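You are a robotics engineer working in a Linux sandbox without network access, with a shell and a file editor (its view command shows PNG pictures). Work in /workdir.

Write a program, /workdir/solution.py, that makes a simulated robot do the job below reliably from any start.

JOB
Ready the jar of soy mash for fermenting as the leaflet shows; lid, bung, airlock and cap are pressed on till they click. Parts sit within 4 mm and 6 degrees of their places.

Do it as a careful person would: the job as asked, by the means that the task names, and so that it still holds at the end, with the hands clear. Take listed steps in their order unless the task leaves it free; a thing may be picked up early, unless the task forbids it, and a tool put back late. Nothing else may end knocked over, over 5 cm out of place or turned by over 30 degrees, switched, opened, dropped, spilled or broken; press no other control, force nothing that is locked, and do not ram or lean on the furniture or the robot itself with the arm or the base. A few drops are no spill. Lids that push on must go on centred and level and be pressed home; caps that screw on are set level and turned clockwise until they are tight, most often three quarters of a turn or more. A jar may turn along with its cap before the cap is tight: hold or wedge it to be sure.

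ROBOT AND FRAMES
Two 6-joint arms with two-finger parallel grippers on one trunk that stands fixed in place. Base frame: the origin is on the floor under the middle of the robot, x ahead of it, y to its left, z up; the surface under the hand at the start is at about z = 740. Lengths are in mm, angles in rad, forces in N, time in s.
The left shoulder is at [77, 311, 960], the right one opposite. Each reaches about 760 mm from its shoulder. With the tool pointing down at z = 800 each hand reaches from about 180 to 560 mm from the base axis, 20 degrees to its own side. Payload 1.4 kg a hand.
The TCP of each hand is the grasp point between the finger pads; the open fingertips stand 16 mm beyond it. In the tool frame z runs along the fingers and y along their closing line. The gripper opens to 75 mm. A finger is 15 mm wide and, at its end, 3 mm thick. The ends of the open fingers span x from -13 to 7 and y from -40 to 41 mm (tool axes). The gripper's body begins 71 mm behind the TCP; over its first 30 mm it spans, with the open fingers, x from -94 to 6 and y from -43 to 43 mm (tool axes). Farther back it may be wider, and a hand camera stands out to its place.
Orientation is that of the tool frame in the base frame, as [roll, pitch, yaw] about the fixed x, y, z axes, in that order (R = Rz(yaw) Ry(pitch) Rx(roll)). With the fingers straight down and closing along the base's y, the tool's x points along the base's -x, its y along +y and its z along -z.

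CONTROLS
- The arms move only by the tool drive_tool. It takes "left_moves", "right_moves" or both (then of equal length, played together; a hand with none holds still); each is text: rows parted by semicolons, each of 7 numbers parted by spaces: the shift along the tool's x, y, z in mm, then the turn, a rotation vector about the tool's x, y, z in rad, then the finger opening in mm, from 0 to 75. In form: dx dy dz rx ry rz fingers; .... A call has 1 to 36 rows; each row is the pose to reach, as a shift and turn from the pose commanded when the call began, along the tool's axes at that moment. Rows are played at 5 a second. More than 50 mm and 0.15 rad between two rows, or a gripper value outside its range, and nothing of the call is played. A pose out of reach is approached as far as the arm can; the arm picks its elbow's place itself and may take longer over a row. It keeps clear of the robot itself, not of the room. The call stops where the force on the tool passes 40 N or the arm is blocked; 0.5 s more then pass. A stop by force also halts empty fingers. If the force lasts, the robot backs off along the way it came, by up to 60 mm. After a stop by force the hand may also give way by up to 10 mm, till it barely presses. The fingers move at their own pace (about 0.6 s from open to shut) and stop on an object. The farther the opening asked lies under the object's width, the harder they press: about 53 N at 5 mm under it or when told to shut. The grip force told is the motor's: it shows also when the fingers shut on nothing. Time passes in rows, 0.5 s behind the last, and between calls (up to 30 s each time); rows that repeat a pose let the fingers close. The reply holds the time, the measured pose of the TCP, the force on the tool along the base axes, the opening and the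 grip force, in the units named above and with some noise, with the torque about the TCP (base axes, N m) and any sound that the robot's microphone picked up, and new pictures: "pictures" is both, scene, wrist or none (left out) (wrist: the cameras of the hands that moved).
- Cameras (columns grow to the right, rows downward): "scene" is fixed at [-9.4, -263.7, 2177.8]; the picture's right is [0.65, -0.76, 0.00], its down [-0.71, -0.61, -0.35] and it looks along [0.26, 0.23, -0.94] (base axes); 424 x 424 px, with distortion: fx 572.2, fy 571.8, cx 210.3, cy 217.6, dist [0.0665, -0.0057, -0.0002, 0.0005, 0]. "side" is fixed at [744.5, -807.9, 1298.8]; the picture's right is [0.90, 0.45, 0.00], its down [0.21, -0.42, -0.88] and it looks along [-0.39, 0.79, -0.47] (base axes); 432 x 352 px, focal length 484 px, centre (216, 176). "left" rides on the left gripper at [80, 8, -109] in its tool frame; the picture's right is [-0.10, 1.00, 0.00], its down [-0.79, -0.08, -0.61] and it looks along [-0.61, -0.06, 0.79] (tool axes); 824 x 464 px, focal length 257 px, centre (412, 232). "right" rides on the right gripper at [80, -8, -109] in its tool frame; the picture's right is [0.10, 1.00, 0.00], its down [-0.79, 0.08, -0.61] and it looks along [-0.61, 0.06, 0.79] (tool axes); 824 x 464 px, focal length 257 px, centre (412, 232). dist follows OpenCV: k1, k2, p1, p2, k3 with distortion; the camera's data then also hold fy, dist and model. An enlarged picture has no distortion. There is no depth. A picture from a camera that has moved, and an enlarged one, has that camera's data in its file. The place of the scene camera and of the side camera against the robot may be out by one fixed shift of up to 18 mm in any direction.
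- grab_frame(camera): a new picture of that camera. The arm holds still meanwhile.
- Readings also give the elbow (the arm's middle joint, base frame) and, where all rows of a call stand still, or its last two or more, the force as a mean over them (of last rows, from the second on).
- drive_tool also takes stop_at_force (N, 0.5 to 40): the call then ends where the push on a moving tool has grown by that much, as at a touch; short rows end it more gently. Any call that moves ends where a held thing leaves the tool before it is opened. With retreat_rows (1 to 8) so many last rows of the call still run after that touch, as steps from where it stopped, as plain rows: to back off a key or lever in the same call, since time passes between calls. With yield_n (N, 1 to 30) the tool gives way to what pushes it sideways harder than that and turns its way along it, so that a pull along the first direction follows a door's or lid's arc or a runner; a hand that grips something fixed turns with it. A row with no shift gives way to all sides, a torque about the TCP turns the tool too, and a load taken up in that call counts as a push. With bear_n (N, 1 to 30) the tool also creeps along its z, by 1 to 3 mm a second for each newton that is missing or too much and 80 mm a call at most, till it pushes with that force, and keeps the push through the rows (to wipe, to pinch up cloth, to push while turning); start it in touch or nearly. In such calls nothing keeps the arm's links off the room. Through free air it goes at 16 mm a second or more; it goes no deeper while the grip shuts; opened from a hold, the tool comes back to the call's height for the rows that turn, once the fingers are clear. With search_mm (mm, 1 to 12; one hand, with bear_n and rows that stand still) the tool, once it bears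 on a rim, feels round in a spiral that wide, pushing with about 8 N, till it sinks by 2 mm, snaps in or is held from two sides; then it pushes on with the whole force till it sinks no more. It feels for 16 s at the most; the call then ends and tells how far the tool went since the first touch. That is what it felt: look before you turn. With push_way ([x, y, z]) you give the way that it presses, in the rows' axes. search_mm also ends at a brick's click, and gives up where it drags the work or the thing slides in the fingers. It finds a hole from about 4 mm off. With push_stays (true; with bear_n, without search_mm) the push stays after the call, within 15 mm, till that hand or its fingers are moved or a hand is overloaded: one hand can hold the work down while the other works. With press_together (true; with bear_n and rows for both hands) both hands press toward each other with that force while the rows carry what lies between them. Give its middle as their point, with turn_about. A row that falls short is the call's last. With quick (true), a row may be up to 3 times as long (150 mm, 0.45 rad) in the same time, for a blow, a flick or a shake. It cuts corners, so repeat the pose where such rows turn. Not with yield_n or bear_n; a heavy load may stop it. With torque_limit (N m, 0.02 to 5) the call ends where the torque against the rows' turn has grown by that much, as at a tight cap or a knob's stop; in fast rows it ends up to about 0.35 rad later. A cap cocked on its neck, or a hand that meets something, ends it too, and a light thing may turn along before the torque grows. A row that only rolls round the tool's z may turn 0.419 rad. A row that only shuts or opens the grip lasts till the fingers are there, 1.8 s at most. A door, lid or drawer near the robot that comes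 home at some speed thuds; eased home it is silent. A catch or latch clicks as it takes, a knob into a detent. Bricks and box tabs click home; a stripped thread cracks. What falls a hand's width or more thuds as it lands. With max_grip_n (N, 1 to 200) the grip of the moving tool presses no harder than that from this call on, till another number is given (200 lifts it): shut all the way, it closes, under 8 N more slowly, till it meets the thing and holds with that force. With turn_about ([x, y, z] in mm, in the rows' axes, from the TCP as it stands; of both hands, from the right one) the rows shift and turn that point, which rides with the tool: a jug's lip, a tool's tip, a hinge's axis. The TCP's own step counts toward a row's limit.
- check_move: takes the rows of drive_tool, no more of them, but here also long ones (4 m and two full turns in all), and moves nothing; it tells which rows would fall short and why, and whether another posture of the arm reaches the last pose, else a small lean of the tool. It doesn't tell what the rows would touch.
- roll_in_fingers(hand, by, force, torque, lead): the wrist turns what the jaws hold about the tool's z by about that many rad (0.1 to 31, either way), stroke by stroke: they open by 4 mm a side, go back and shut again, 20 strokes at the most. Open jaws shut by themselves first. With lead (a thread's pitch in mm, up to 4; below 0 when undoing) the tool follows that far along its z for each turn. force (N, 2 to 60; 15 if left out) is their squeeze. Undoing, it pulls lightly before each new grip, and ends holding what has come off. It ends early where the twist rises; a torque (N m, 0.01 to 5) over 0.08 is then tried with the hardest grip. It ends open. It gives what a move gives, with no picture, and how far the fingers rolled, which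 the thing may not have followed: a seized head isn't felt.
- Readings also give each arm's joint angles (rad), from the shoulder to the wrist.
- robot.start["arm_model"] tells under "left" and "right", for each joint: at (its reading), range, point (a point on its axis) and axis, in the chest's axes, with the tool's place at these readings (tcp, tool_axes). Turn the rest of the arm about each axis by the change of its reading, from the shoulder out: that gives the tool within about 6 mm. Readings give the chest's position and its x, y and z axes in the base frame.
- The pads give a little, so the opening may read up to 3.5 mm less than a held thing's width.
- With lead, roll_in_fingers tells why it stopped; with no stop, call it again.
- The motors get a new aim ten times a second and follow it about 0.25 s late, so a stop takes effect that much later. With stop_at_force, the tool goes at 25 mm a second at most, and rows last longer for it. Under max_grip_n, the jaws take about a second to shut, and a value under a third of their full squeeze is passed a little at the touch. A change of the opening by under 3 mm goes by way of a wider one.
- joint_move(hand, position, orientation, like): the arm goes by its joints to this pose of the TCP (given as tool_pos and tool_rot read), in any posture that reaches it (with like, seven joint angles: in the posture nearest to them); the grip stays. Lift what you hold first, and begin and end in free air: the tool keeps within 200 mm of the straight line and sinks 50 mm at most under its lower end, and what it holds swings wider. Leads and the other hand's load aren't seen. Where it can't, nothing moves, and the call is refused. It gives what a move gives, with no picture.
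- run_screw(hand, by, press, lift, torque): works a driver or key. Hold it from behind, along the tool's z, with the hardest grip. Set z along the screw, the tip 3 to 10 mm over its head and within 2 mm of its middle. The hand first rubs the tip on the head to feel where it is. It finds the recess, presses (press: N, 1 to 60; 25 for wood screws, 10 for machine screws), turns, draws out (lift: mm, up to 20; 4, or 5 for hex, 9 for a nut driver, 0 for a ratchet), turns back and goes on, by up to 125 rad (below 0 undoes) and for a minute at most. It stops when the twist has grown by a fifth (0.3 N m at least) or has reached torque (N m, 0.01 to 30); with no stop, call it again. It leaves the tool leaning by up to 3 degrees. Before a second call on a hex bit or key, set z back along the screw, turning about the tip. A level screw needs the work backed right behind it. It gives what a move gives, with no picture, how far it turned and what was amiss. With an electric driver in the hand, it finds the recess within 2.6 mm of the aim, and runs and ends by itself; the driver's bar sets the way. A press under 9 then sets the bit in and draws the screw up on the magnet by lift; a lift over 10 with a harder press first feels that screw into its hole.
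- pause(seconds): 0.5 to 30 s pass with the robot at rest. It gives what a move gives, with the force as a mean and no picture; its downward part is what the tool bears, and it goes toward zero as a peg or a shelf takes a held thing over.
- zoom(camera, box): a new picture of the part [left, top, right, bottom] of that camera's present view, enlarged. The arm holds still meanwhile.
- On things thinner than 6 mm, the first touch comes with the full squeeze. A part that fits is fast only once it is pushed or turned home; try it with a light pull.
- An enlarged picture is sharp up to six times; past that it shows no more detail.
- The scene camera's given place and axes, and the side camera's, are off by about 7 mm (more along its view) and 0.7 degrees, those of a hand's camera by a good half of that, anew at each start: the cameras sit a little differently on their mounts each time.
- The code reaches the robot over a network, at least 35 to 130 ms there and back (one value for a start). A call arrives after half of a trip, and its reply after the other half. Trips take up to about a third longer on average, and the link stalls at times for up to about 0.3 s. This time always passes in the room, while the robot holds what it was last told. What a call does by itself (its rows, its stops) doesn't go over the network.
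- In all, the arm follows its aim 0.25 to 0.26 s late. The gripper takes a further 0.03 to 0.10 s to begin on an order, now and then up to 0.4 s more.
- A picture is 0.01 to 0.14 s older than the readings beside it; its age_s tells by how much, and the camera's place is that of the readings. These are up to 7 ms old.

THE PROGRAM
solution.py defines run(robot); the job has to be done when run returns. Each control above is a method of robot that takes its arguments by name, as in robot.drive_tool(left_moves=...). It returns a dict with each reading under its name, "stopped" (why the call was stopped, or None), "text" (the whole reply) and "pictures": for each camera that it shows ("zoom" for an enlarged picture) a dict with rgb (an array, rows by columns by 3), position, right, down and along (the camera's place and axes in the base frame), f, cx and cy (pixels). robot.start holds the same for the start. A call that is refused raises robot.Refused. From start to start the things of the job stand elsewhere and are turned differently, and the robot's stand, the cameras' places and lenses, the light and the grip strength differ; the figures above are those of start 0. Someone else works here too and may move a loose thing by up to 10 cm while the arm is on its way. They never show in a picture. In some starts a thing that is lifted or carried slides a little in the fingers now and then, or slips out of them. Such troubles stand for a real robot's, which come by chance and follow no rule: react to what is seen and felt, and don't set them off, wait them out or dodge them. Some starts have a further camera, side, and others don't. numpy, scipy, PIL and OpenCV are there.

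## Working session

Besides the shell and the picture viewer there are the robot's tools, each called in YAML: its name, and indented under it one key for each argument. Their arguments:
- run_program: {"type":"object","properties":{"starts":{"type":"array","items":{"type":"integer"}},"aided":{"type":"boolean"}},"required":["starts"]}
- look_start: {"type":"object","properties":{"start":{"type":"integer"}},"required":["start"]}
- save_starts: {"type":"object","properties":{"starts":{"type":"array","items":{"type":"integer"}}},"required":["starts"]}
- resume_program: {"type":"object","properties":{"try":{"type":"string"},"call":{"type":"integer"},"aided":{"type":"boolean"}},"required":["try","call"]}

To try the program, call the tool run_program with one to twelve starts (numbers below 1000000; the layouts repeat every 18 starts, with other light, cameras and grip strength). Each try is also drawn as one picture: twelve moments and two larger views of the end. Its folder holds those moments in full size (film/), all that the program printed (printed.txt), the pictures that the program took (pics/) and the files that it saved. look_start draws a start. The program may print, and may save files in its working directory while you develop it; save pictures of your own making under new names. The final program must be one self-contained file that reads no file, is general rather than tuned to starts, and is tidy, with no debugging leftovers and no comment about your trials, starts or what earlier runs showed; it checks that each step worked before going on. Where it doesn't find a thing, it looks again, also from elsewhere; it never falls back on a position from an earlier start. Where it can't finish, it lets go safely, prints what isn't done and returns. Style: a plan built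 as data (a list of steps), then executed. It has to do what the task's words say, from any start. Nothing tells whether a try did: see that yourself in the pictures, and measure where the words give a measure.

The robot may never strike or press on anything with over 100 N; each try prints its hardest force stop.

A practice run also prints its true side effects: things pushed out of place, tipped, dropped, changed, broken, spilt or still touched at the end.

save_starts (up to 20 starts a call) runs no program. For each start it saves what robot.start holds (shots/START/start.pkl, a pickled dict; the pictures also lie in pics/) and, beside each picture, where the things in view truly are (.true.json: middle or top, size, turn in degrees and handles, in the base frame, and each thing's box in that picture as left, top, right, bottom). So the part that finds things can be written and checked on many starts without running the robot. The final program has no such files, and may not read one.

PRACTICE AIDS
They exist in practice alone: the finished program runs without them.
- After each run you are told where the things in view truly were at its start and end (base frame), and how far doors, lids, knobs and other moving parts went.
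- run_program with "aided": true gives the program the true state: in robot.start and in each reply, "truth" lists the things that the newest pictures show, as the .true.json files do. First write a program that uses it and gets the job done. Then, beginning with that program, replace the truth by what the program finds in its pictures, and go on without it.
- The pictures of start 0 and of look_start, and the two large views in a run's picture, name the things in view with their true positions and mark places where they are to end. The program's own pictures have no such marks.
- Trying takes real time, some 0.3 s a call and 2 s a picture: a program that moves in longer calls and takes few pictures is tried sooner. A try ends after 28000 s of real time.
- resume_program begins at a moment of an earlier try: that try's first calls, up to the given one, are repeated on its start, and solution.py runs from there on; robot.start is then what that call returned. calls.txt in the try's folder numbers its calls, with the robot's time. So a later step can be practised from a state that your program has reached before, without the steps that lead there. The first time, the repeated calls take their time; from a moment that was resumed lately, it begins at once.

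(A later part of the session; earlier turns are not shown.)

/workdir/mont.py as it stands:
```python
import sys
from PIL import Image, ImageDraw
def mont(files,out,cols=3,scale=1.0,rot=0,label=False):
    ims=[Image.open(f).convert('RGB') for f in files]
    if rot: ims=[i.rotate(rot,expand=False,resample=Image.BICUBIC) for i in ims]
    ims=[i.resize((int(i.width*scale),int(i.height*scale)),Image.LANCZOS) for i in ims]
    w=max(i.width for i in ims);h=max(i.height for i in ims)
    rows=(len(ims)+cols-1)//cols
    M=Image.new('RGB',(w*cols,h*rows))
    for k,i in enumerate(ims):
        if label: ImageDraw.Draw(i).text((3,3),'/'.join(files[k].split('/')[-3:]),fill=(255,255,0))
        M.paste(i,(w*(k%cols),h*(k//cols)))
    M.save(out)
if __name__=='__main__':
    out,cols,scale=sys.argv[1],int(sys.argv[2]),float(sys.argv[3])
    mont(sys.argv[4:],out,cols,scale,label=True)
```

View /tmp/a.png

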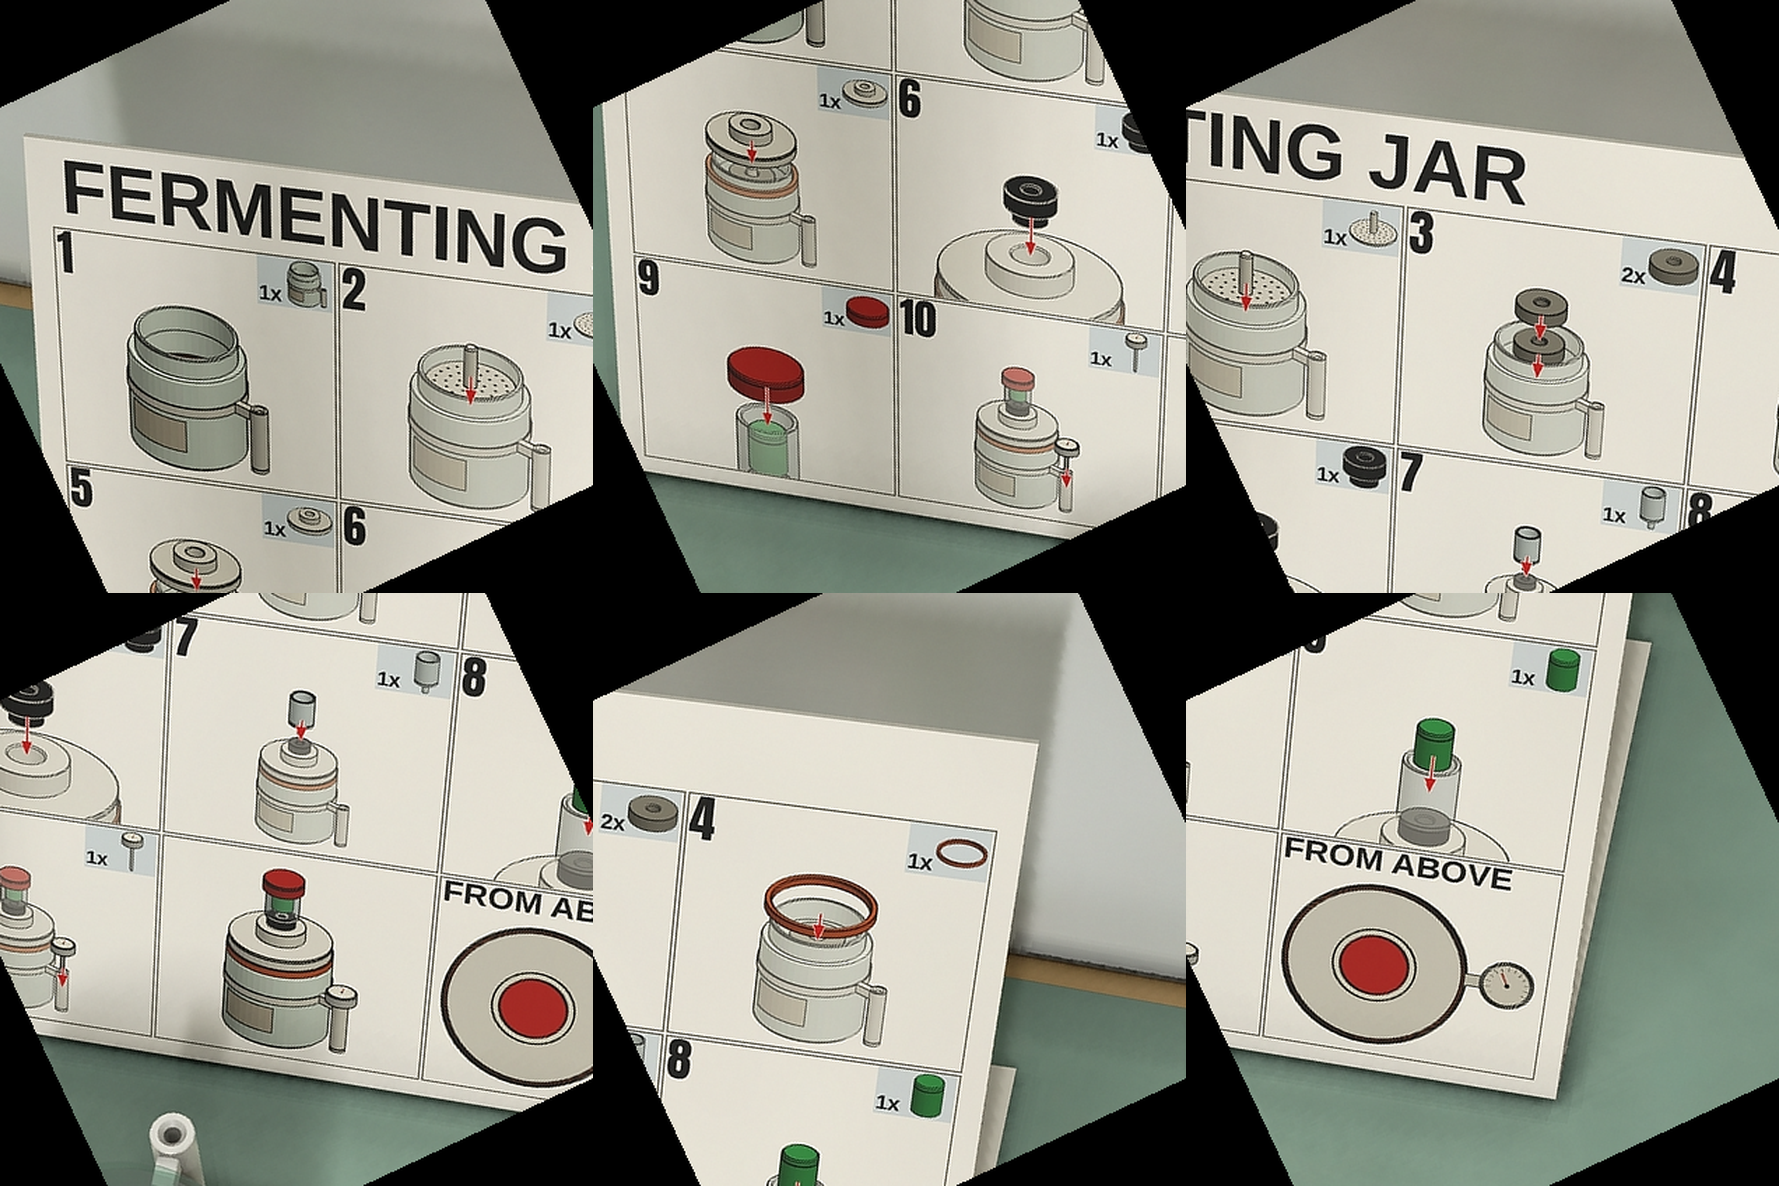

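View /tmp/b.png

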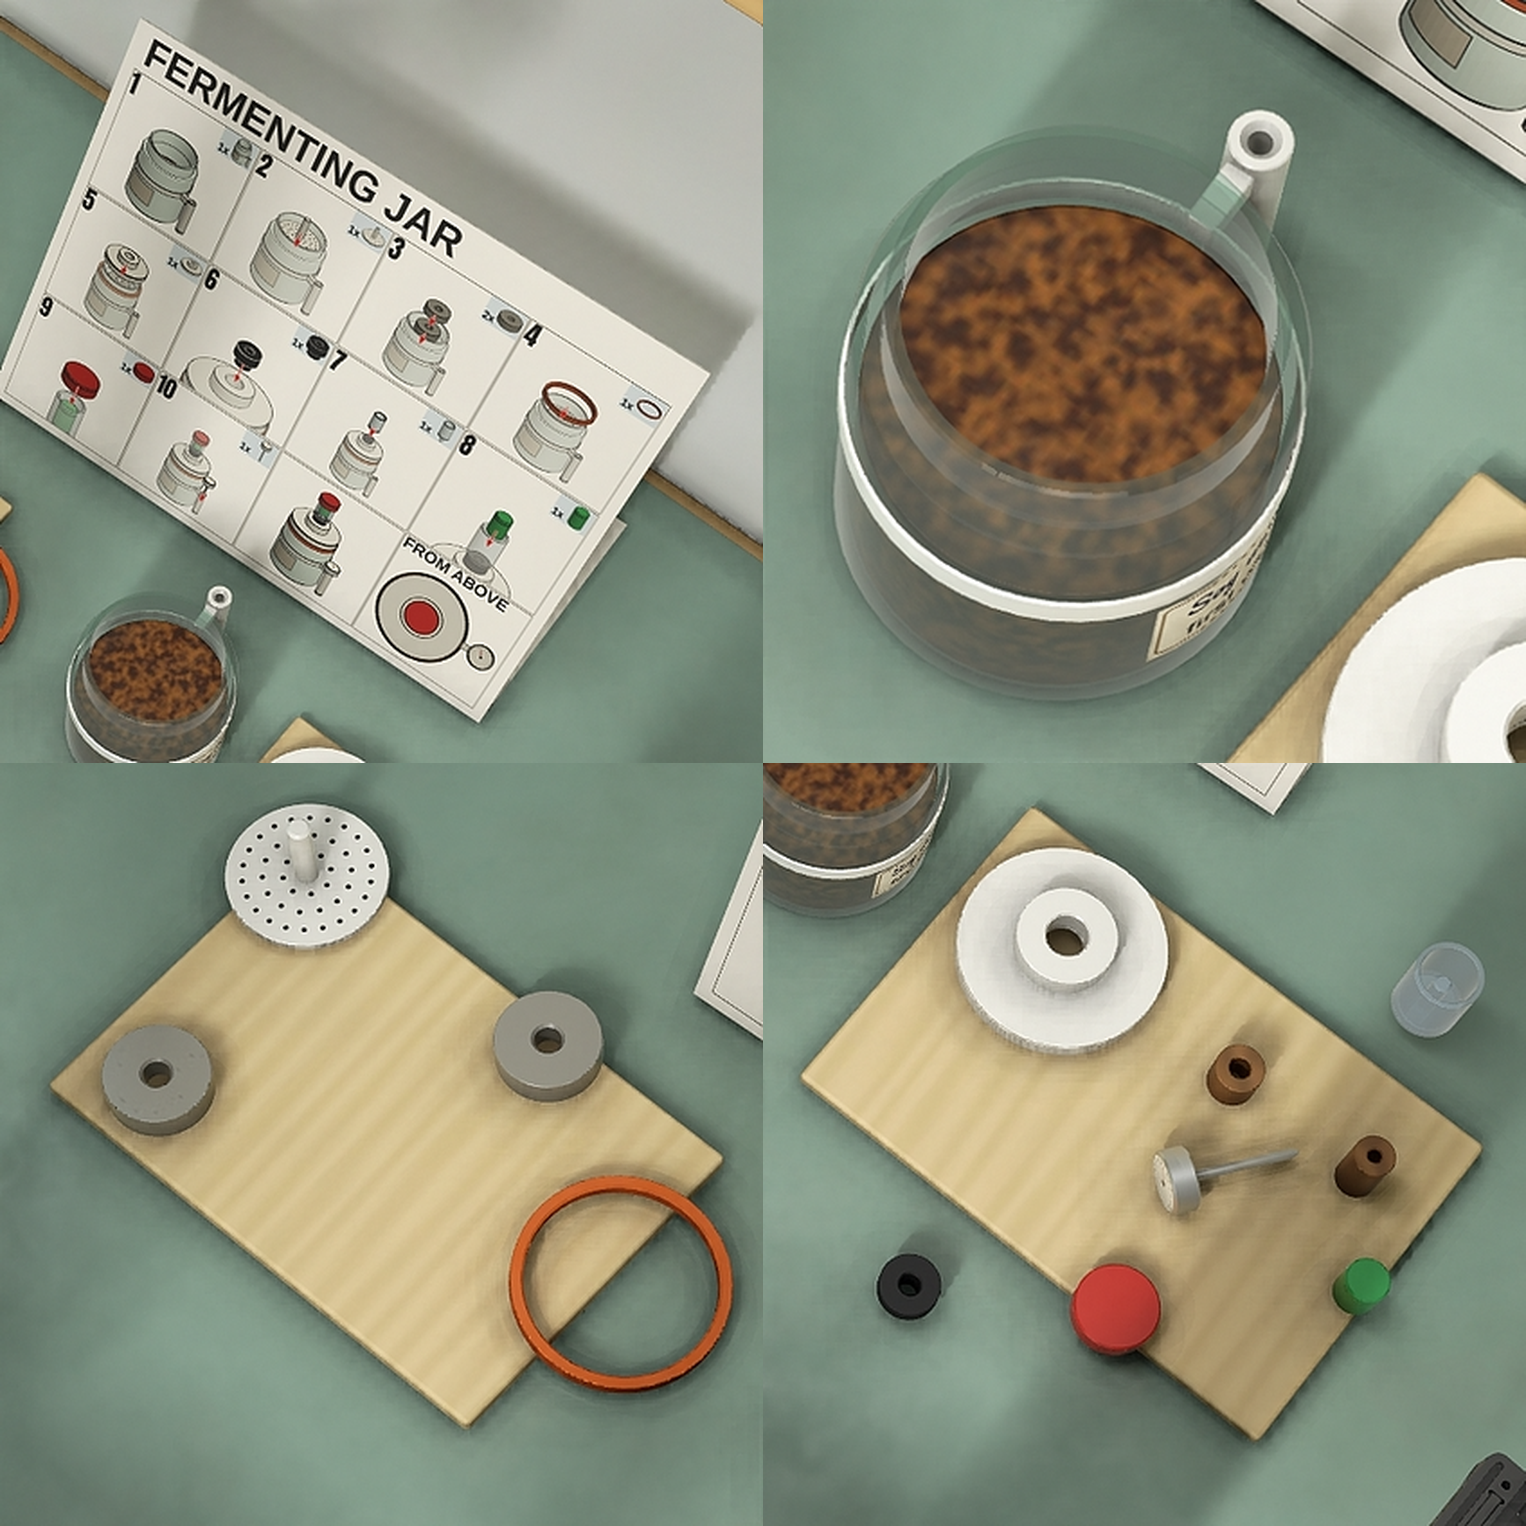

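```bash
cd /workdir; python3 mont.py /tmp/a.png 3 1.4 $(for i in 0 1 2 3 4 5 6 7 8; do echo shots/$i/pics/000_scene.png; done); python3 mont.py /tmp/b.png 3 1.4 $(for i in 9 10 11 12 13 14 15 16 17; do echo shots/$i/pics/000_scene.png; done)
cat > truths.py <<'E'
import json,pickle,glob
import numpy as np
def truth(s):
    T={}
    for f in sorted(glob.glob(f'shots/{s}/pics/*.true.json')):
        for t in json.load(open(f))['things']:
            T[(t['name'],tuple(t['centre']))]=t
    return list(T.values())
if __name__=='__main__':
  A={}
  for s in range(18):
    st=pickle.load(open(f'shots/{s}/start.pkl','rb'))
    p=st['pictures']
    print(s,list(p),p['scene']['position'],p['scene']['f'],p['scene']['rgb'].shape,p['left']['f'],p['left']['rgb'].shape,st['chest position'],st['left_tool_pos'],p['side']['position'] if 'side' in p else None)
    for t in truth(s): A.setdefault(t['name'],[]).append((s,t))
  for n in A:
    print(n)
    for s,t in A[n]: print('  ',s,[int(v) for v in t['centre']],[int(v) for v in t['size']],int(t['yaw']),t['tilt'],[int(v) for v in t['foot_top_z']],{k:v for k,v in t.items() if k not in('name','centre','size','yaw','tilt','foot_top_z','box')} or '')
E
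python3 truths.py
```

```text
0 ['scene', 'right', 'left', 'side'] [  -9.4 -263.7 2177.8] 572.2 (424, 424, 3) 257.1 (464, 824, 3) [-0.1, -0.2, 960.0] [268.6, 459.0, 990.5] [ 744.5 -807.9 1298.8]
1 ['scene', 'right', 'left', 'side'] [ 255.2 -248.5 1823.1] 421.8 (424, 424, 3) 257.1 (464, 824, 3) [0.0, -0.1, 960.3] [285.3, 424.2, 986.7] [ 207.6 -922.1 1085.2]
2 ['scene', 'right', 'left', 'side'] [ 211.4  199.4 2187.5] 548.5 (424, 424, 3) 257.1 (464, 824, 3) [-0.2, 0.1, 960.0] [295.4, 154.3, 991.2] [ 120.9  844.9 1173.1]
3 ['scene', 'right', 'left', 'side'] [ 267.6 -160.6 1789.2] 320.6 (424, 424, 3) 257.1 (464, 824, 3) [0.1, 0.0, 960.0] [268.7, 452.8, 987.6] [ -150.2 -1004.   1229.2]
4 ['scene', 'right', 'left', 'side'] [ 510.4  248.8 1775.2] 436.1 (424, 424, 3) 257.1 (464, 824, 3) [0.1, 0.0, 959.8] [283.7, 428.7, 988.4] [ 126.3 -806.  1173.5]
5 ['scene', 'right', 'left', 'side'] [  51.4  120.8 2141.7] 462.4 (424, 424, 3) 257.1 (464, 824, 3) [0.1, -0.1, 960.1] [260.8, 78.0, 991.6] [ 168.9  761.6 1243.4]
6 ['scene', 'right', 'left', 'side'] [ 176.2  106.3 1835.3] 364.5 (424, 424, 3) 257.1 (464, 824, 3) [-0.2, 0.0, 959.9] [288.5, 419.3, 989.7] [ 634.  1120.8 1421.9]
7 ['scene', 'right', 'left', 'side'] [ 503.7  -71.5 1889.8] 378.0 (424, 424, 3) 257.1 (464, 824, 3) [0.1, 0.0, 959.9] [264.6, 462.7, 990.0] [-572.9 1295.  1275.6]
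8 ['scene', 'right', 'left', 'side'] [ 310.  -226.5 1847.9] 335.3 (424, 424, 3) 257.1 (464, 824, 3) [-0.1, -0.2, 959.9] [303.4, 388.2, 989.6] [  -60.9 -1240.8  1149.8]
9 ['scene', 'right', 'left', 'side'] [ 238.1  -21.2 1892. ] 332.9 (424, 424, 3) 257.1 (464, 824, 3) [-0.0, -0.0, 960.0] [269.3, 457.5, 989.5] [-1090.3  1400.   1768.6]
10 ['scene', 'right', 'left', 'side'] [ 149.8 -103.2 1895.9] 408.9 (424, 424, 3) 257.1 (464, 824, 3) [-0.1, -0.2, 959.9] [256.7, 471.8, 990.0] [ 583.5 -869.3 1330.8]
11 ['scene', 'right', 'left', 'side'] [  79.5 -112.8 2205. ] 527.0 (424, 424, 3) 257.1 (464, 824, 3) [0.1, 0.1, 960.1] [268.5, 459.3, 988.5] [  29.7 1225.7 1210.4]
12 ['scene', 'right', 'left', 'side'] [ 516.  -418.2 2175.3] 547.3 (424, 424, 3) 257.1 (464, 824, 3) [-0.1, -0.0, 959.8] [311.6, 116.9, 991.2] [  15.7 -830.6 1319.5]
13 ['scene', 'right', 'left', 'side'] [ 198.1 -280.6 1831.7] 403.0 (424, 424, 3) 257.1 (464, 824, 3) [0.2, -0.1, 959.9] [267.7, 454.0, 988.4] [ 427.   922.  1193.4]
14 ['scene', 'right', 'left', 'side'] [ 589.6  132.6 1883.7] 411.8 (424, 424, 3) 257.1 (464, 824, 3) [-0.0, 0.1, 960.0] [270.7, 456.2, 989.2] [ 263.2  970.6 1100.8]
15 ['scene', 'right', 'left', 'side'] [  20.4  181.4 2147.5] 572.2 (424, 424, 3) 257.1 (464, 824, 3) [-0.2, 0.1, 959.7] [277.4, 446.7, 990.6] [  60.4 -821.4 1211.5]
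16 ['scene', 'right', 'left', 'side'] [ 318.3  222.3 2202.2] 501.0 (424, 424, 3) 257.1 (464, 824, 3) [0.1, 0.1, 960.1] [313.7, 109.9, 992.2] [  64.   824.1 1072.5]
17 ['scene', 'right', 'left', 'side'] [  27.9   36.3 2227.2] 572.2 (424, 424, 3) 257.1 (464, 824, 3) [0.1, -0.1, 960.0] [269.6, 450.3, 987.8] [ 463.2  899.7 1313.9]
mash jar
   0 [522, 8, 800] [141, 108, 120] 4 0 [740, 860] 
   1 [538, -53, 800] [141, 108, 120] -87 0 [740, 860] 
   2 [514, 45, 800] [141, 108, 120] -82 0 [740, 860] 
   3 [554, 52, 800] [141, 108, 120] -83 0 [740, 860] 
   4 [552, -57, 800] [141, 108, 120] -102 0 [740, 860] 
   5 [519, -7, 800] [141, 108, 120] 28 0 [740, 860] 
   6 [515, -14, 800] [141, 108, 120] -69 0 [740, 860] 
   7 [525, 32, 800] [141, 108, 120] 81 0 [740, 860] 
   8 [500, -132, 800] [141, 108, 120] -172 0 [740, 860] 
   9 [560, 33, 800] [141, 108, 120] -99 0 [740, 860] 
   10 [519, 40, 800] [141, 108, 120] 64 0 [740, 860] 
   11 [566, 31, 800] [141, 108, 120] -93 0 [740, 860] 
   12 [500, 7, 800] [141, 108, 120] -96 0 [740, 860] 
   13 [542, 51, 800] [141, 108, 120] -96 0 [740, 860] 
   14 [537, 52, 800] [141, 108, 120] -83 0 [740, 860] 
   15 [542, -9, 800] [141, 108, 120] -100 0 [740, 860] 
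   16 [541, 41, 800] [141, 108, 120] -62 0 [740, 860] 
   17 [509, 50, 800] [141, 108, 120] -98 0 [740, 860] 
pressing plate
   0 [556, 442, 773] [83, 83, 47] -173 0 [750, 797] 
   1 [646, 280, 771] [83, 83, 47] -76 11 [738, 803] 
   2 [528, 380, 773] [83, 83, 47] -90 0 [750, 797] 
   3 [676, 345, 763] [83, 83, 47] 27 0 [740, 787] 
   4 [609, 242, 773] [83, 83, 47] 85 0 [750, 797] 
   5 [598, 301, 770] [83, 83, 47] -112 10 [738, 803] 
   6 [595, 288, 771] [83, 83, 47] -5 11 [739, 802] 
   7 [676, 381, 763] [83, 83, 47] -17 0 [740, 787] 
   8 [615, 206, 769] [83, 83, 47] 138 8 [737, 800] 
   9 [609, 441, 769] [83, 83, 47] 25 9 [738, 801] 
   10 [611, 422, 769] [83, 83, 47] 101 8 [739, 799] 
   11 [637, 407, 771] [83, 83, 47] -81 11 [739, 803] 
   12 [628, 291, 763] [83, 83, 47] 48 0 [740, 787] 
   13 [664, 376, 769] [83, 83, 47] 113 8 [738, 799] 
   14 [654, 424, 770] [83, 83, 47] -171 9 [739, 800] 
   15 [613, 309, 769] [83, 83, 47] 119 8 [738, 800] 
   16 [642, 390, 771] [83, 83, 47] -174 12 [739, 803] 
   17 [620, 399, 763] [83, 83, 47] -76 0 [740, 787] 
stoneware weight
   0 [421, 416, 758] [54, 54, 16] -91 0 [750, 766] 
   0 [560, 283, 758] [54, 54, 16] 146 0 [750, 766] 
   1 [473, 285, 758] [54, 54, 16] -90 0 [750, 766] 
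   1 [473, 195, 758] [54, 54, 16] -90 0 [750, 766] 
   2 [423, 385, 758] [54, 54, 16] -90 0 [750, 766] 
   2 [423, 295, 758] [54, 54, 16] -90 0 [750, 766] 
   3 [473, 385, 758] [54, 54, 16] -90 0 [750, 766] 
   3 [473, 295, 758] [54, 54, 16] -90 0 [750, 766] 
   4 [473, 285, 758] [54, 54, 16] -90 0 [750, 766] 
   4 [473, 195, 758] [54, 54, 16] -90 0 [750, 766] 
   5 [423, 335, 758] [54, 54, 16] -90 0 [750, 766] 
   5 [423, 245, 758] [54, 54, 16] -90 0 [750, 766] 
   6 [423, 335, 758] [54, 54, 16] -90 0 [750, 766] 
   6 [423, 245, 758] [54, 54, 16] -90 0 [750, 766] 
   7 [473, 385, 758] [54, 54, 16] -90 0 [750, 766] 
   7 [473, 295, 758] [54, 54, 16] -90 0 [750, 766] 
   8 [423, 235, 758] [54, 54, 16] -90 0 [750, 766] 
   8 [423, 145, 758] [54, 54, 16] -90 0 [750, 766] 
   9 [465, 364, 758] [54, 54, 16] -89 0 [750, 766] 
   9 [467, 274, 758] [54, 54, 16] -89 0 [750, 766] 
   10 [423, 385, 758] [54, 54, 16] -90 0 [750, 766] 
   10 [423, 295, 758] [54, 54, 16] -90 0 [750, 766] 
   11 [466, 377, 758] [54, 54, 16] -90 0 [750, 766] 
   11 [466, 287, 758] [54, 54, 16] -90 0 [750, 766] 
   12 [423, 335, 758] [54, 54, 16] -90 0 [750, 766] 
   12 [423, 245, 758] [54, 54, 16] -90 0 [750, 766] 
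   13 [473, 385, 758] [54, 54, 16] -90 0 [750, 766] 
   13 [473, 295, 758] [54, 54, 16] -90 0 [750, 766] 
   14 [473, 385, 758] [54, 54, 16] -90 0 [750, 766] 
   14 [473, 295, 758] [54, 54, 16] -90 0 [750, 766] 
   15 [423, 335, 758] [54, 54, 16] -90 0 [750, 766] 
   15 [423, 245, 758] [54, 54, 16] -90 0 [750, 766] 
   16 [473, 385, 758] [54, 54, 16] -90 0 [750, 766] 
   16 [473, 295, 758] [54, 54, 16] -90 0 [750, 766] 
   17 [423, 385, 758] [54, 54, 16] -90 0 [750, 766] 
   17 [423, 295, 758] [54, 54, 16] -90 0 [750, 766] 
sealing ring
   0 [487, 173, 753] [108, 108, 9] 4 9 [739, 767] 
   1 [568, 115, 754] [108, 108, 9] -90 0 [750, 759] 
   2 [518, 215, 754] [108, 108, 9] -90 0 [750, 759] 
   3 [568, 215, 754] [108, 108, 9] -90 0 [750, 759] 
   4 [568, 115, 754] [108, 108, 9] -90 0 [750, 759] 
   5 [518, 165, 754] [108, 108, 9] -90 0 [750, 759] 
   6 [518, 165, 754] [108, 108, 9] -90 0 [750, 759] 
   7 [568, 215, 754] [108, 108, 9] -90 0 [750, 759] 
   8 [518, 65, 754] [108, 108, 9] -90 0 [750, 759] 
   9 [564, 196, 754] [108, 108, 9] -89 0 [750, 759] 
   10 [518, 215, 754] [108, 108, 9] -90 0 [750, 759] 
   11 [562, 208, 754] [108, 108, 9] -90 0 [750, 759] 
   12 [518, 165, 754] [108, 108, 9] -90 0 [750, 759] 
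   13 [568, 215, 754] [108, 108, 9] -90 0 [750, 759] 
   14 [568, 215, 754] [108, 108, 9] -90 0 [750, 759] 
   15 [518, 165, 754] [108, 108, 9] -90 0 [750, 759] 
   16 [568, 215, 754] [108, 108, 9] -90 0 [750, 759] 
   17 [518, 215, 754] [108, 108, 9] -90 0 [750, 759] 
airlock float
   0 [476, -343, 764] [22, 22, 28] 13 0 [750, 778] 
   1 [563, -472, 754] [22, 22, 28] -78 0 [740, 768] 
   2 [583, -372, 754] [22, 22, 28] -101 0 [740, 768] 
   3 [464, -41, 754] [22, 22, 28] 8 0 [740, 768] 
   4 [457, -195, 764] [22, 22, 28] -6 0 [750, 778] 
   5 [477, -449, 754] [22, 22, 28] -132 0 [740, 768] 
   6 [329, -188, 754] [22, 22, 28] -127 0 [740, 768] 
   7 [614, -342, 764] [22, 22, 28] -92 0 [750, 778] 
   8 [411, -527, 754] [22, 22, 28] 77 0 [740, 768] 
   9 [660, -331, 754] [22, 22, 28] -11 0 [740, 768] 
   10 [397, -361, 754] [22, 22, 28] 150 0 [740, 768] 
   11 [378, -216, 754] [22, 22, 28] 81 0 [740, 768] 
   12 [363, -390, 754] [22, 22, 28] 2 0 [740, 768] 
   13 [497, -293, 764] [22, 22, 28] -107 0 [750, 778] 
   14 [486, -388, 754] [22, 22, 28] 24 0 [740, 768] 
   15 [579, -422, 754] [22, 22, 28] 174 0 [740, 768] 
   16 [442, -263, 754] [22, 22, 28] -46 0 [740, 768] 
   17 [337, -194, 754] [22, 22, 28] 86 0 [740, 768] 
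dial thermometer
   0 [482, -261, 766] [32, 32, 68] -126 90 [747, 784] 
   1 [294, -205, 774] [32, 32, 68] -134 180 [740, 808] 
   2 [238, -96, 750] [32, 32, 68] -108 76 [721, 779] 
   3 [623, -342, 766] [32, 32, 68] 174 90 [747, 784] 
   4 [409, -334, 756] [32, 32, 68] 15 90 [734, 777] 
   5 [653, -374, 750] [32, 32, 68] -21 76 [719, 780] 
   6 [578, -482, 756] [32, 32, 68] 106 90 [734, 777] 
   7 [495, -336, 766] [32, 32, 68] -104 90 [747, 784] 
   8 [565, -258, 756] [32, 32, 68] 144 90 [737, 774] 
   9 [347, -229, 750] [32, 32, 68] 54 76 [724, 776] 
   10 [231, -136, 774] [32, 32, 68] -81 180 [740, 808] 
   11 [412, -359, 750] [32, 32, 68] -171 76 [720, 779] 
   12 [296, -154, 750] [32, 32, 68] 150 76 [721, 779] 
   13 [457, -289, 784] [32, 32, 68] 135 180 [750, 818] 
   14 [396, -134, 774] [32, 32, 68] -125 180 [740, 808] 
   15 [245, -195, 774] [32, 32, 68] -128 180 [740, 808] 
   16 [478, -189, 766] [32, 32, 68] 41 90 [747, 784] 
   17 [547, -272, 766] [32, 32, 68] -108 90 [750, 782] 
jar lid
   0 [521, -130, 765] [105, 105, 30] -90 0 [750, 780] 
   1 [567, -228, 765] [105, 105, 30] -89 0 [750, 780] 
   2 [529, -148, 765] [105, 105, 30] -19 0 [750, 780] 
   3 [614, -125, 765] [105, 105, 30] 91 0 [750, 780] 
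   4 [591, -233, 765] [105, 105, 30] -129 0 [750, 780] 
   5 [507, -179, 765] [105, 105, 30] -94 0 [750, 780] 
   6 [555, -194, 765] [105, 105, 30] 171 0 [750, 780] 
   7 [669, -248, 761] [105, 105, 30] 8 6 [739, 782] 
   8 [609, -389, 761] [105, 105, 30] -171 6 [739, 782] 
   9 [572, -156, 765] [105, 105, 30] 81 0 [750, 780] 
   10 [503, -126, 765] [105, 105, 30] -87 0 [750, 780] 
   11 [482, -212, 765] [105, 105, 30] -163 0 [750, 780] 
   12 [646, -367, 760] [105, 105, 30] 102 6 [739, 782] 
   13 [553, -110, 765] [105, 105, 30] -158 0 [750, 780] 
   14 [566, -111, 765] [105, 105, 30] 167 0 [750, 780] 
   15 [628, -306, 761] [105, 105, 30] 94 7 [740, 782] 
   16 [579, -128, 765] [105, 105, 30] -85 0 [750, 780] 
   17 [526, -116, 765] [105, 105, 30] 38 0 [750, 780] 
bored bung
   0 [338, -178, 751] [30, 29, 22] 48 0 [740, 762] 
   1 [452, -266, 761] [30, 29, 22] 169 0 [750, 772] 
   2 [394, -254, 761] [30, 29, 22] 5 0 [750, 772] 
   3 [460, -213, 761] [30, 29, 22] -100 0 [750, 772] 
   4 [368, -276, 751] [30, 29, 22] -67 0 [740, 762] 
   5 [562, -357, 751] [30, 29, 22] -67 0 [740, 762] 
   6 [366, -306, 754] [30, 29, 22] 93 90 [736, 773] 
   7 [548, -145, 761] [30, 29, 22] -98 0 [750, 772] 
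   8 [467, -532, 751] [30, 29, 22] -174 0 [740, 762] 
   9 [488, -250, 761] [30, 29, 22] 140 0 [750, 772] 
   10 [383, -116, 761] [30, 29, 22] -173 0 [750, 772] 
   11 [380, -171, 751] [30, 29, 22] -175 0 [740, 762] 
   12 [443, -441, 751] [30, 29, 22] -165 0 [740, 762] 
   13 [566, -369, 751] [30, 29, 22] -92 0 [740, 762] 
   14 [411, -292, 751] [30, 29, 22] 143 0 [740, 762] 
   15 [534, -424, 751] [30, 29, 22] -96 0 [740, 762] 
   16 [526, -370, 751] [30, 29, 22] 80 0 [740, 762] 
   17 [347, -315, 751] [30, 29, 22] 135 0 [740, 762] 
airlock
   0 [614, -285, 773] [34, 34, 66] -167 0 [740, 806] 
   1 [442, -358, 783] [34, 34, 66] -1 0 [750, 816] 
   2 [574, -250, 783] [34, 34, 66] 23 0 [750, 816] 
   3 [399, -134, 773] [34, 34, 66] 116 0 [740, 806] 
   4 [522, -415, 783] [34, 34, 66] -136 0 [750, 816] 
   5 [437, -389, 783] [34, 34, 66] 101 0 [750, 816] 
   6 [451, -297, 783] [34, 34, 66] 133 0 [750, 816] 
   7 [409, -283, 773] [34, 34, 66] -94 0 [740, 806] 
   8 [433, -342, 783] [34, 34, 66] 89 0 [750, 816] 
   9 [373, -117, 773] [34, 34, 66] -27 0 [740, 806] 
   10 [461, -325, 783] [34, 34, 66] -82 0 [750, 816] 
   11 [596, -341, 783] [34, 34, 66] -43 0 [750, 816] 
   12 [594, -262, 783] [34, 34, 66] -87 0 [750, 816] 
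   13 [610, -318, 773] [34, 34, 66] 112 0 [740, 806] 
   14 [368, -140, 773] [34, 34, 66] 177 0 [740, 806] 
   15 [337, -357, 773] [34, 34, 66] -31 0 [740, 806] 
   16 [389, -130, 773] [34, 34, 66] -98 0 [740, 806] 
   17 [554, -405, 773] [34, 34, 66] 107 0 [740, 806] 
airlock cap
   0 [393, -260, 757] [42, 42, 14] 87 0 [750, 764] 
   1 [649, -425, 747] [42, 42, 14] -134 0 [740, 754] 
   2 [329, -120, 747] [42, 42, 14] 49 0 [740, 754] 
   3 [396, -312, 747] [42, 42, 14] 179 0 [740, 754] 
   4 [445, -362, 757] [42, 42, 14] 121 0 [750, 764] 
   5 [338, -260, 747] [42, 42, 14] 27 0 [740, 754] 
   6 [404, -405, 754] [42, 42, 14] -108 22 [739, 770] 
   7 [471, -159, 757] [42, 42, 14] -14 0 [750, 764] 
   8 [465, -464, 757] [42, 42, 14] 85 0 [750, 764] 
   9 [490, -330, 757] [42, 42, 14] 129 0 [750, 764] 
   10 [372, -287, 755] [42, 42, 14] -20 25 [737, 773] 
   11 [659, -255, 747] [42, 42, 14] -9 0 [740, 754] 
   12 [388, -252, 752] [42, 42, 14] 27 14 [738, 766] 
   13 [435, -131, 757] [42, 42, 14] -173 0 [750, 764] 
   14 [436, -354, 753] [42, 42, 14] 14 17 [738, 767] 
   15 [559, -134, 757] [42, 42, 14] -95 0 [750, 764] 
   16 [664, -266, 752] [42, 42, 14] 112 16 [738, 766] 
   17 [451, -321, 757] [42, 42, 14] -138 0 [750, 764] 
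weight board
   0 [480, 321, 745] [280, 190, 10] -91 0 [740, 750] 
   1 [533, 190, 745] [280, 190, 10] -90 0 [740, 750] 
   2 [483, 290, 745] [280, 190, 10] -90 0 [740, 750] 
   3 [533, 290, 745] [280, 190, 10] -90 0 [740, 750] 
   4 [533, 190, 745] [280, 190, 10] -90 0 [740, 750] 
   5 [483, 240, 745] [280, 190, 10] -90 0 [740, 750] 
   6 [483, 240, 745] [280, 190, 10] -90 0 [740, 750] 
   7 [533, 290, 745] [280, 190, 10] -90 0 [740, 750] 
   8 [483, 140, 745] [280, 190, 10] -90 0 [740, 750] 
   9 [527, 271, 745] [280, 190, 10] -89 0 [740, 750] 
   10 [483, 290, 745] [280, 190, 10] -90 0 [740, 750] 
   11 [526, 283, 745] [280, 190, 10] -90 0 [740, 750] 
   12 [483, 240, 745] [280, 190, 10] -90 0 [740, 750] 
   13 [533, 290, 745] [280, 190, 10] -90 0 [740, 750] 
   14 [533, 290, 745] [280, 190, 10] -90 0 [740, 750] 
   15 [483, 240, 745] [280, 190, 10] -90 0 [740, 750] 
   16 [533, 290, 745] [280, 190, 10] -90 0 [740, 750] 
   17 [483, 290, 745] [280, 190, 10] -90 0 [740, 750] 
airlock board
   0 [483, -210, 765] [280, 190, 50] -90 0 [740, 790] 
   1 [530, -308, 765] [280, 190, 50] -89 0 [740, 790] 
   2 [483, -210, 765] [280, 190, 50] -90 0 [740, 790] 
   3 [533, -210, 765] [280, 190, 50] -90 0 [740, 790] 
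   4 [534, -312, 765] [280, 190, 50] -90 0 [740, 790] 
   5 [463, -256, 765] [280, 190, 50] -94 0 [740, 790] 
   6 [483, -260, 765] [280, 190, 50] -90 0 [740, 790] 
   7 [533, -210, 765] [280, 190, 50] -90 0 [740, 790] 
   8 [472, -354, 765] [280, 190, 50] -88 0 [740, 790] 
   9 [533, -210, 765] [280, 190, 50] -90 0 [740, 790] 
   10 [469, -207, 765] [280, 190, 50] -87 0 [740, 790] 
   11 [513, -209, 765] [280, 190, 50] -90 0 [740, 790] 
   12 [504, -253, 765] [280, 190, 50] -86 0 [740, 790] 
   13 [501, -202, 765] [280, 190, 50] -92 0 [740, 790] 
   14 [533, -210, 765] [280, 190, 50] -90 0 [740, 790] 
   15 [499, -245, 765] [280, 190, 50] -90 0 [740, 790] 
   17 [483, -210, 765] [280, 190, 50] -90 0 [740, 790] 
```

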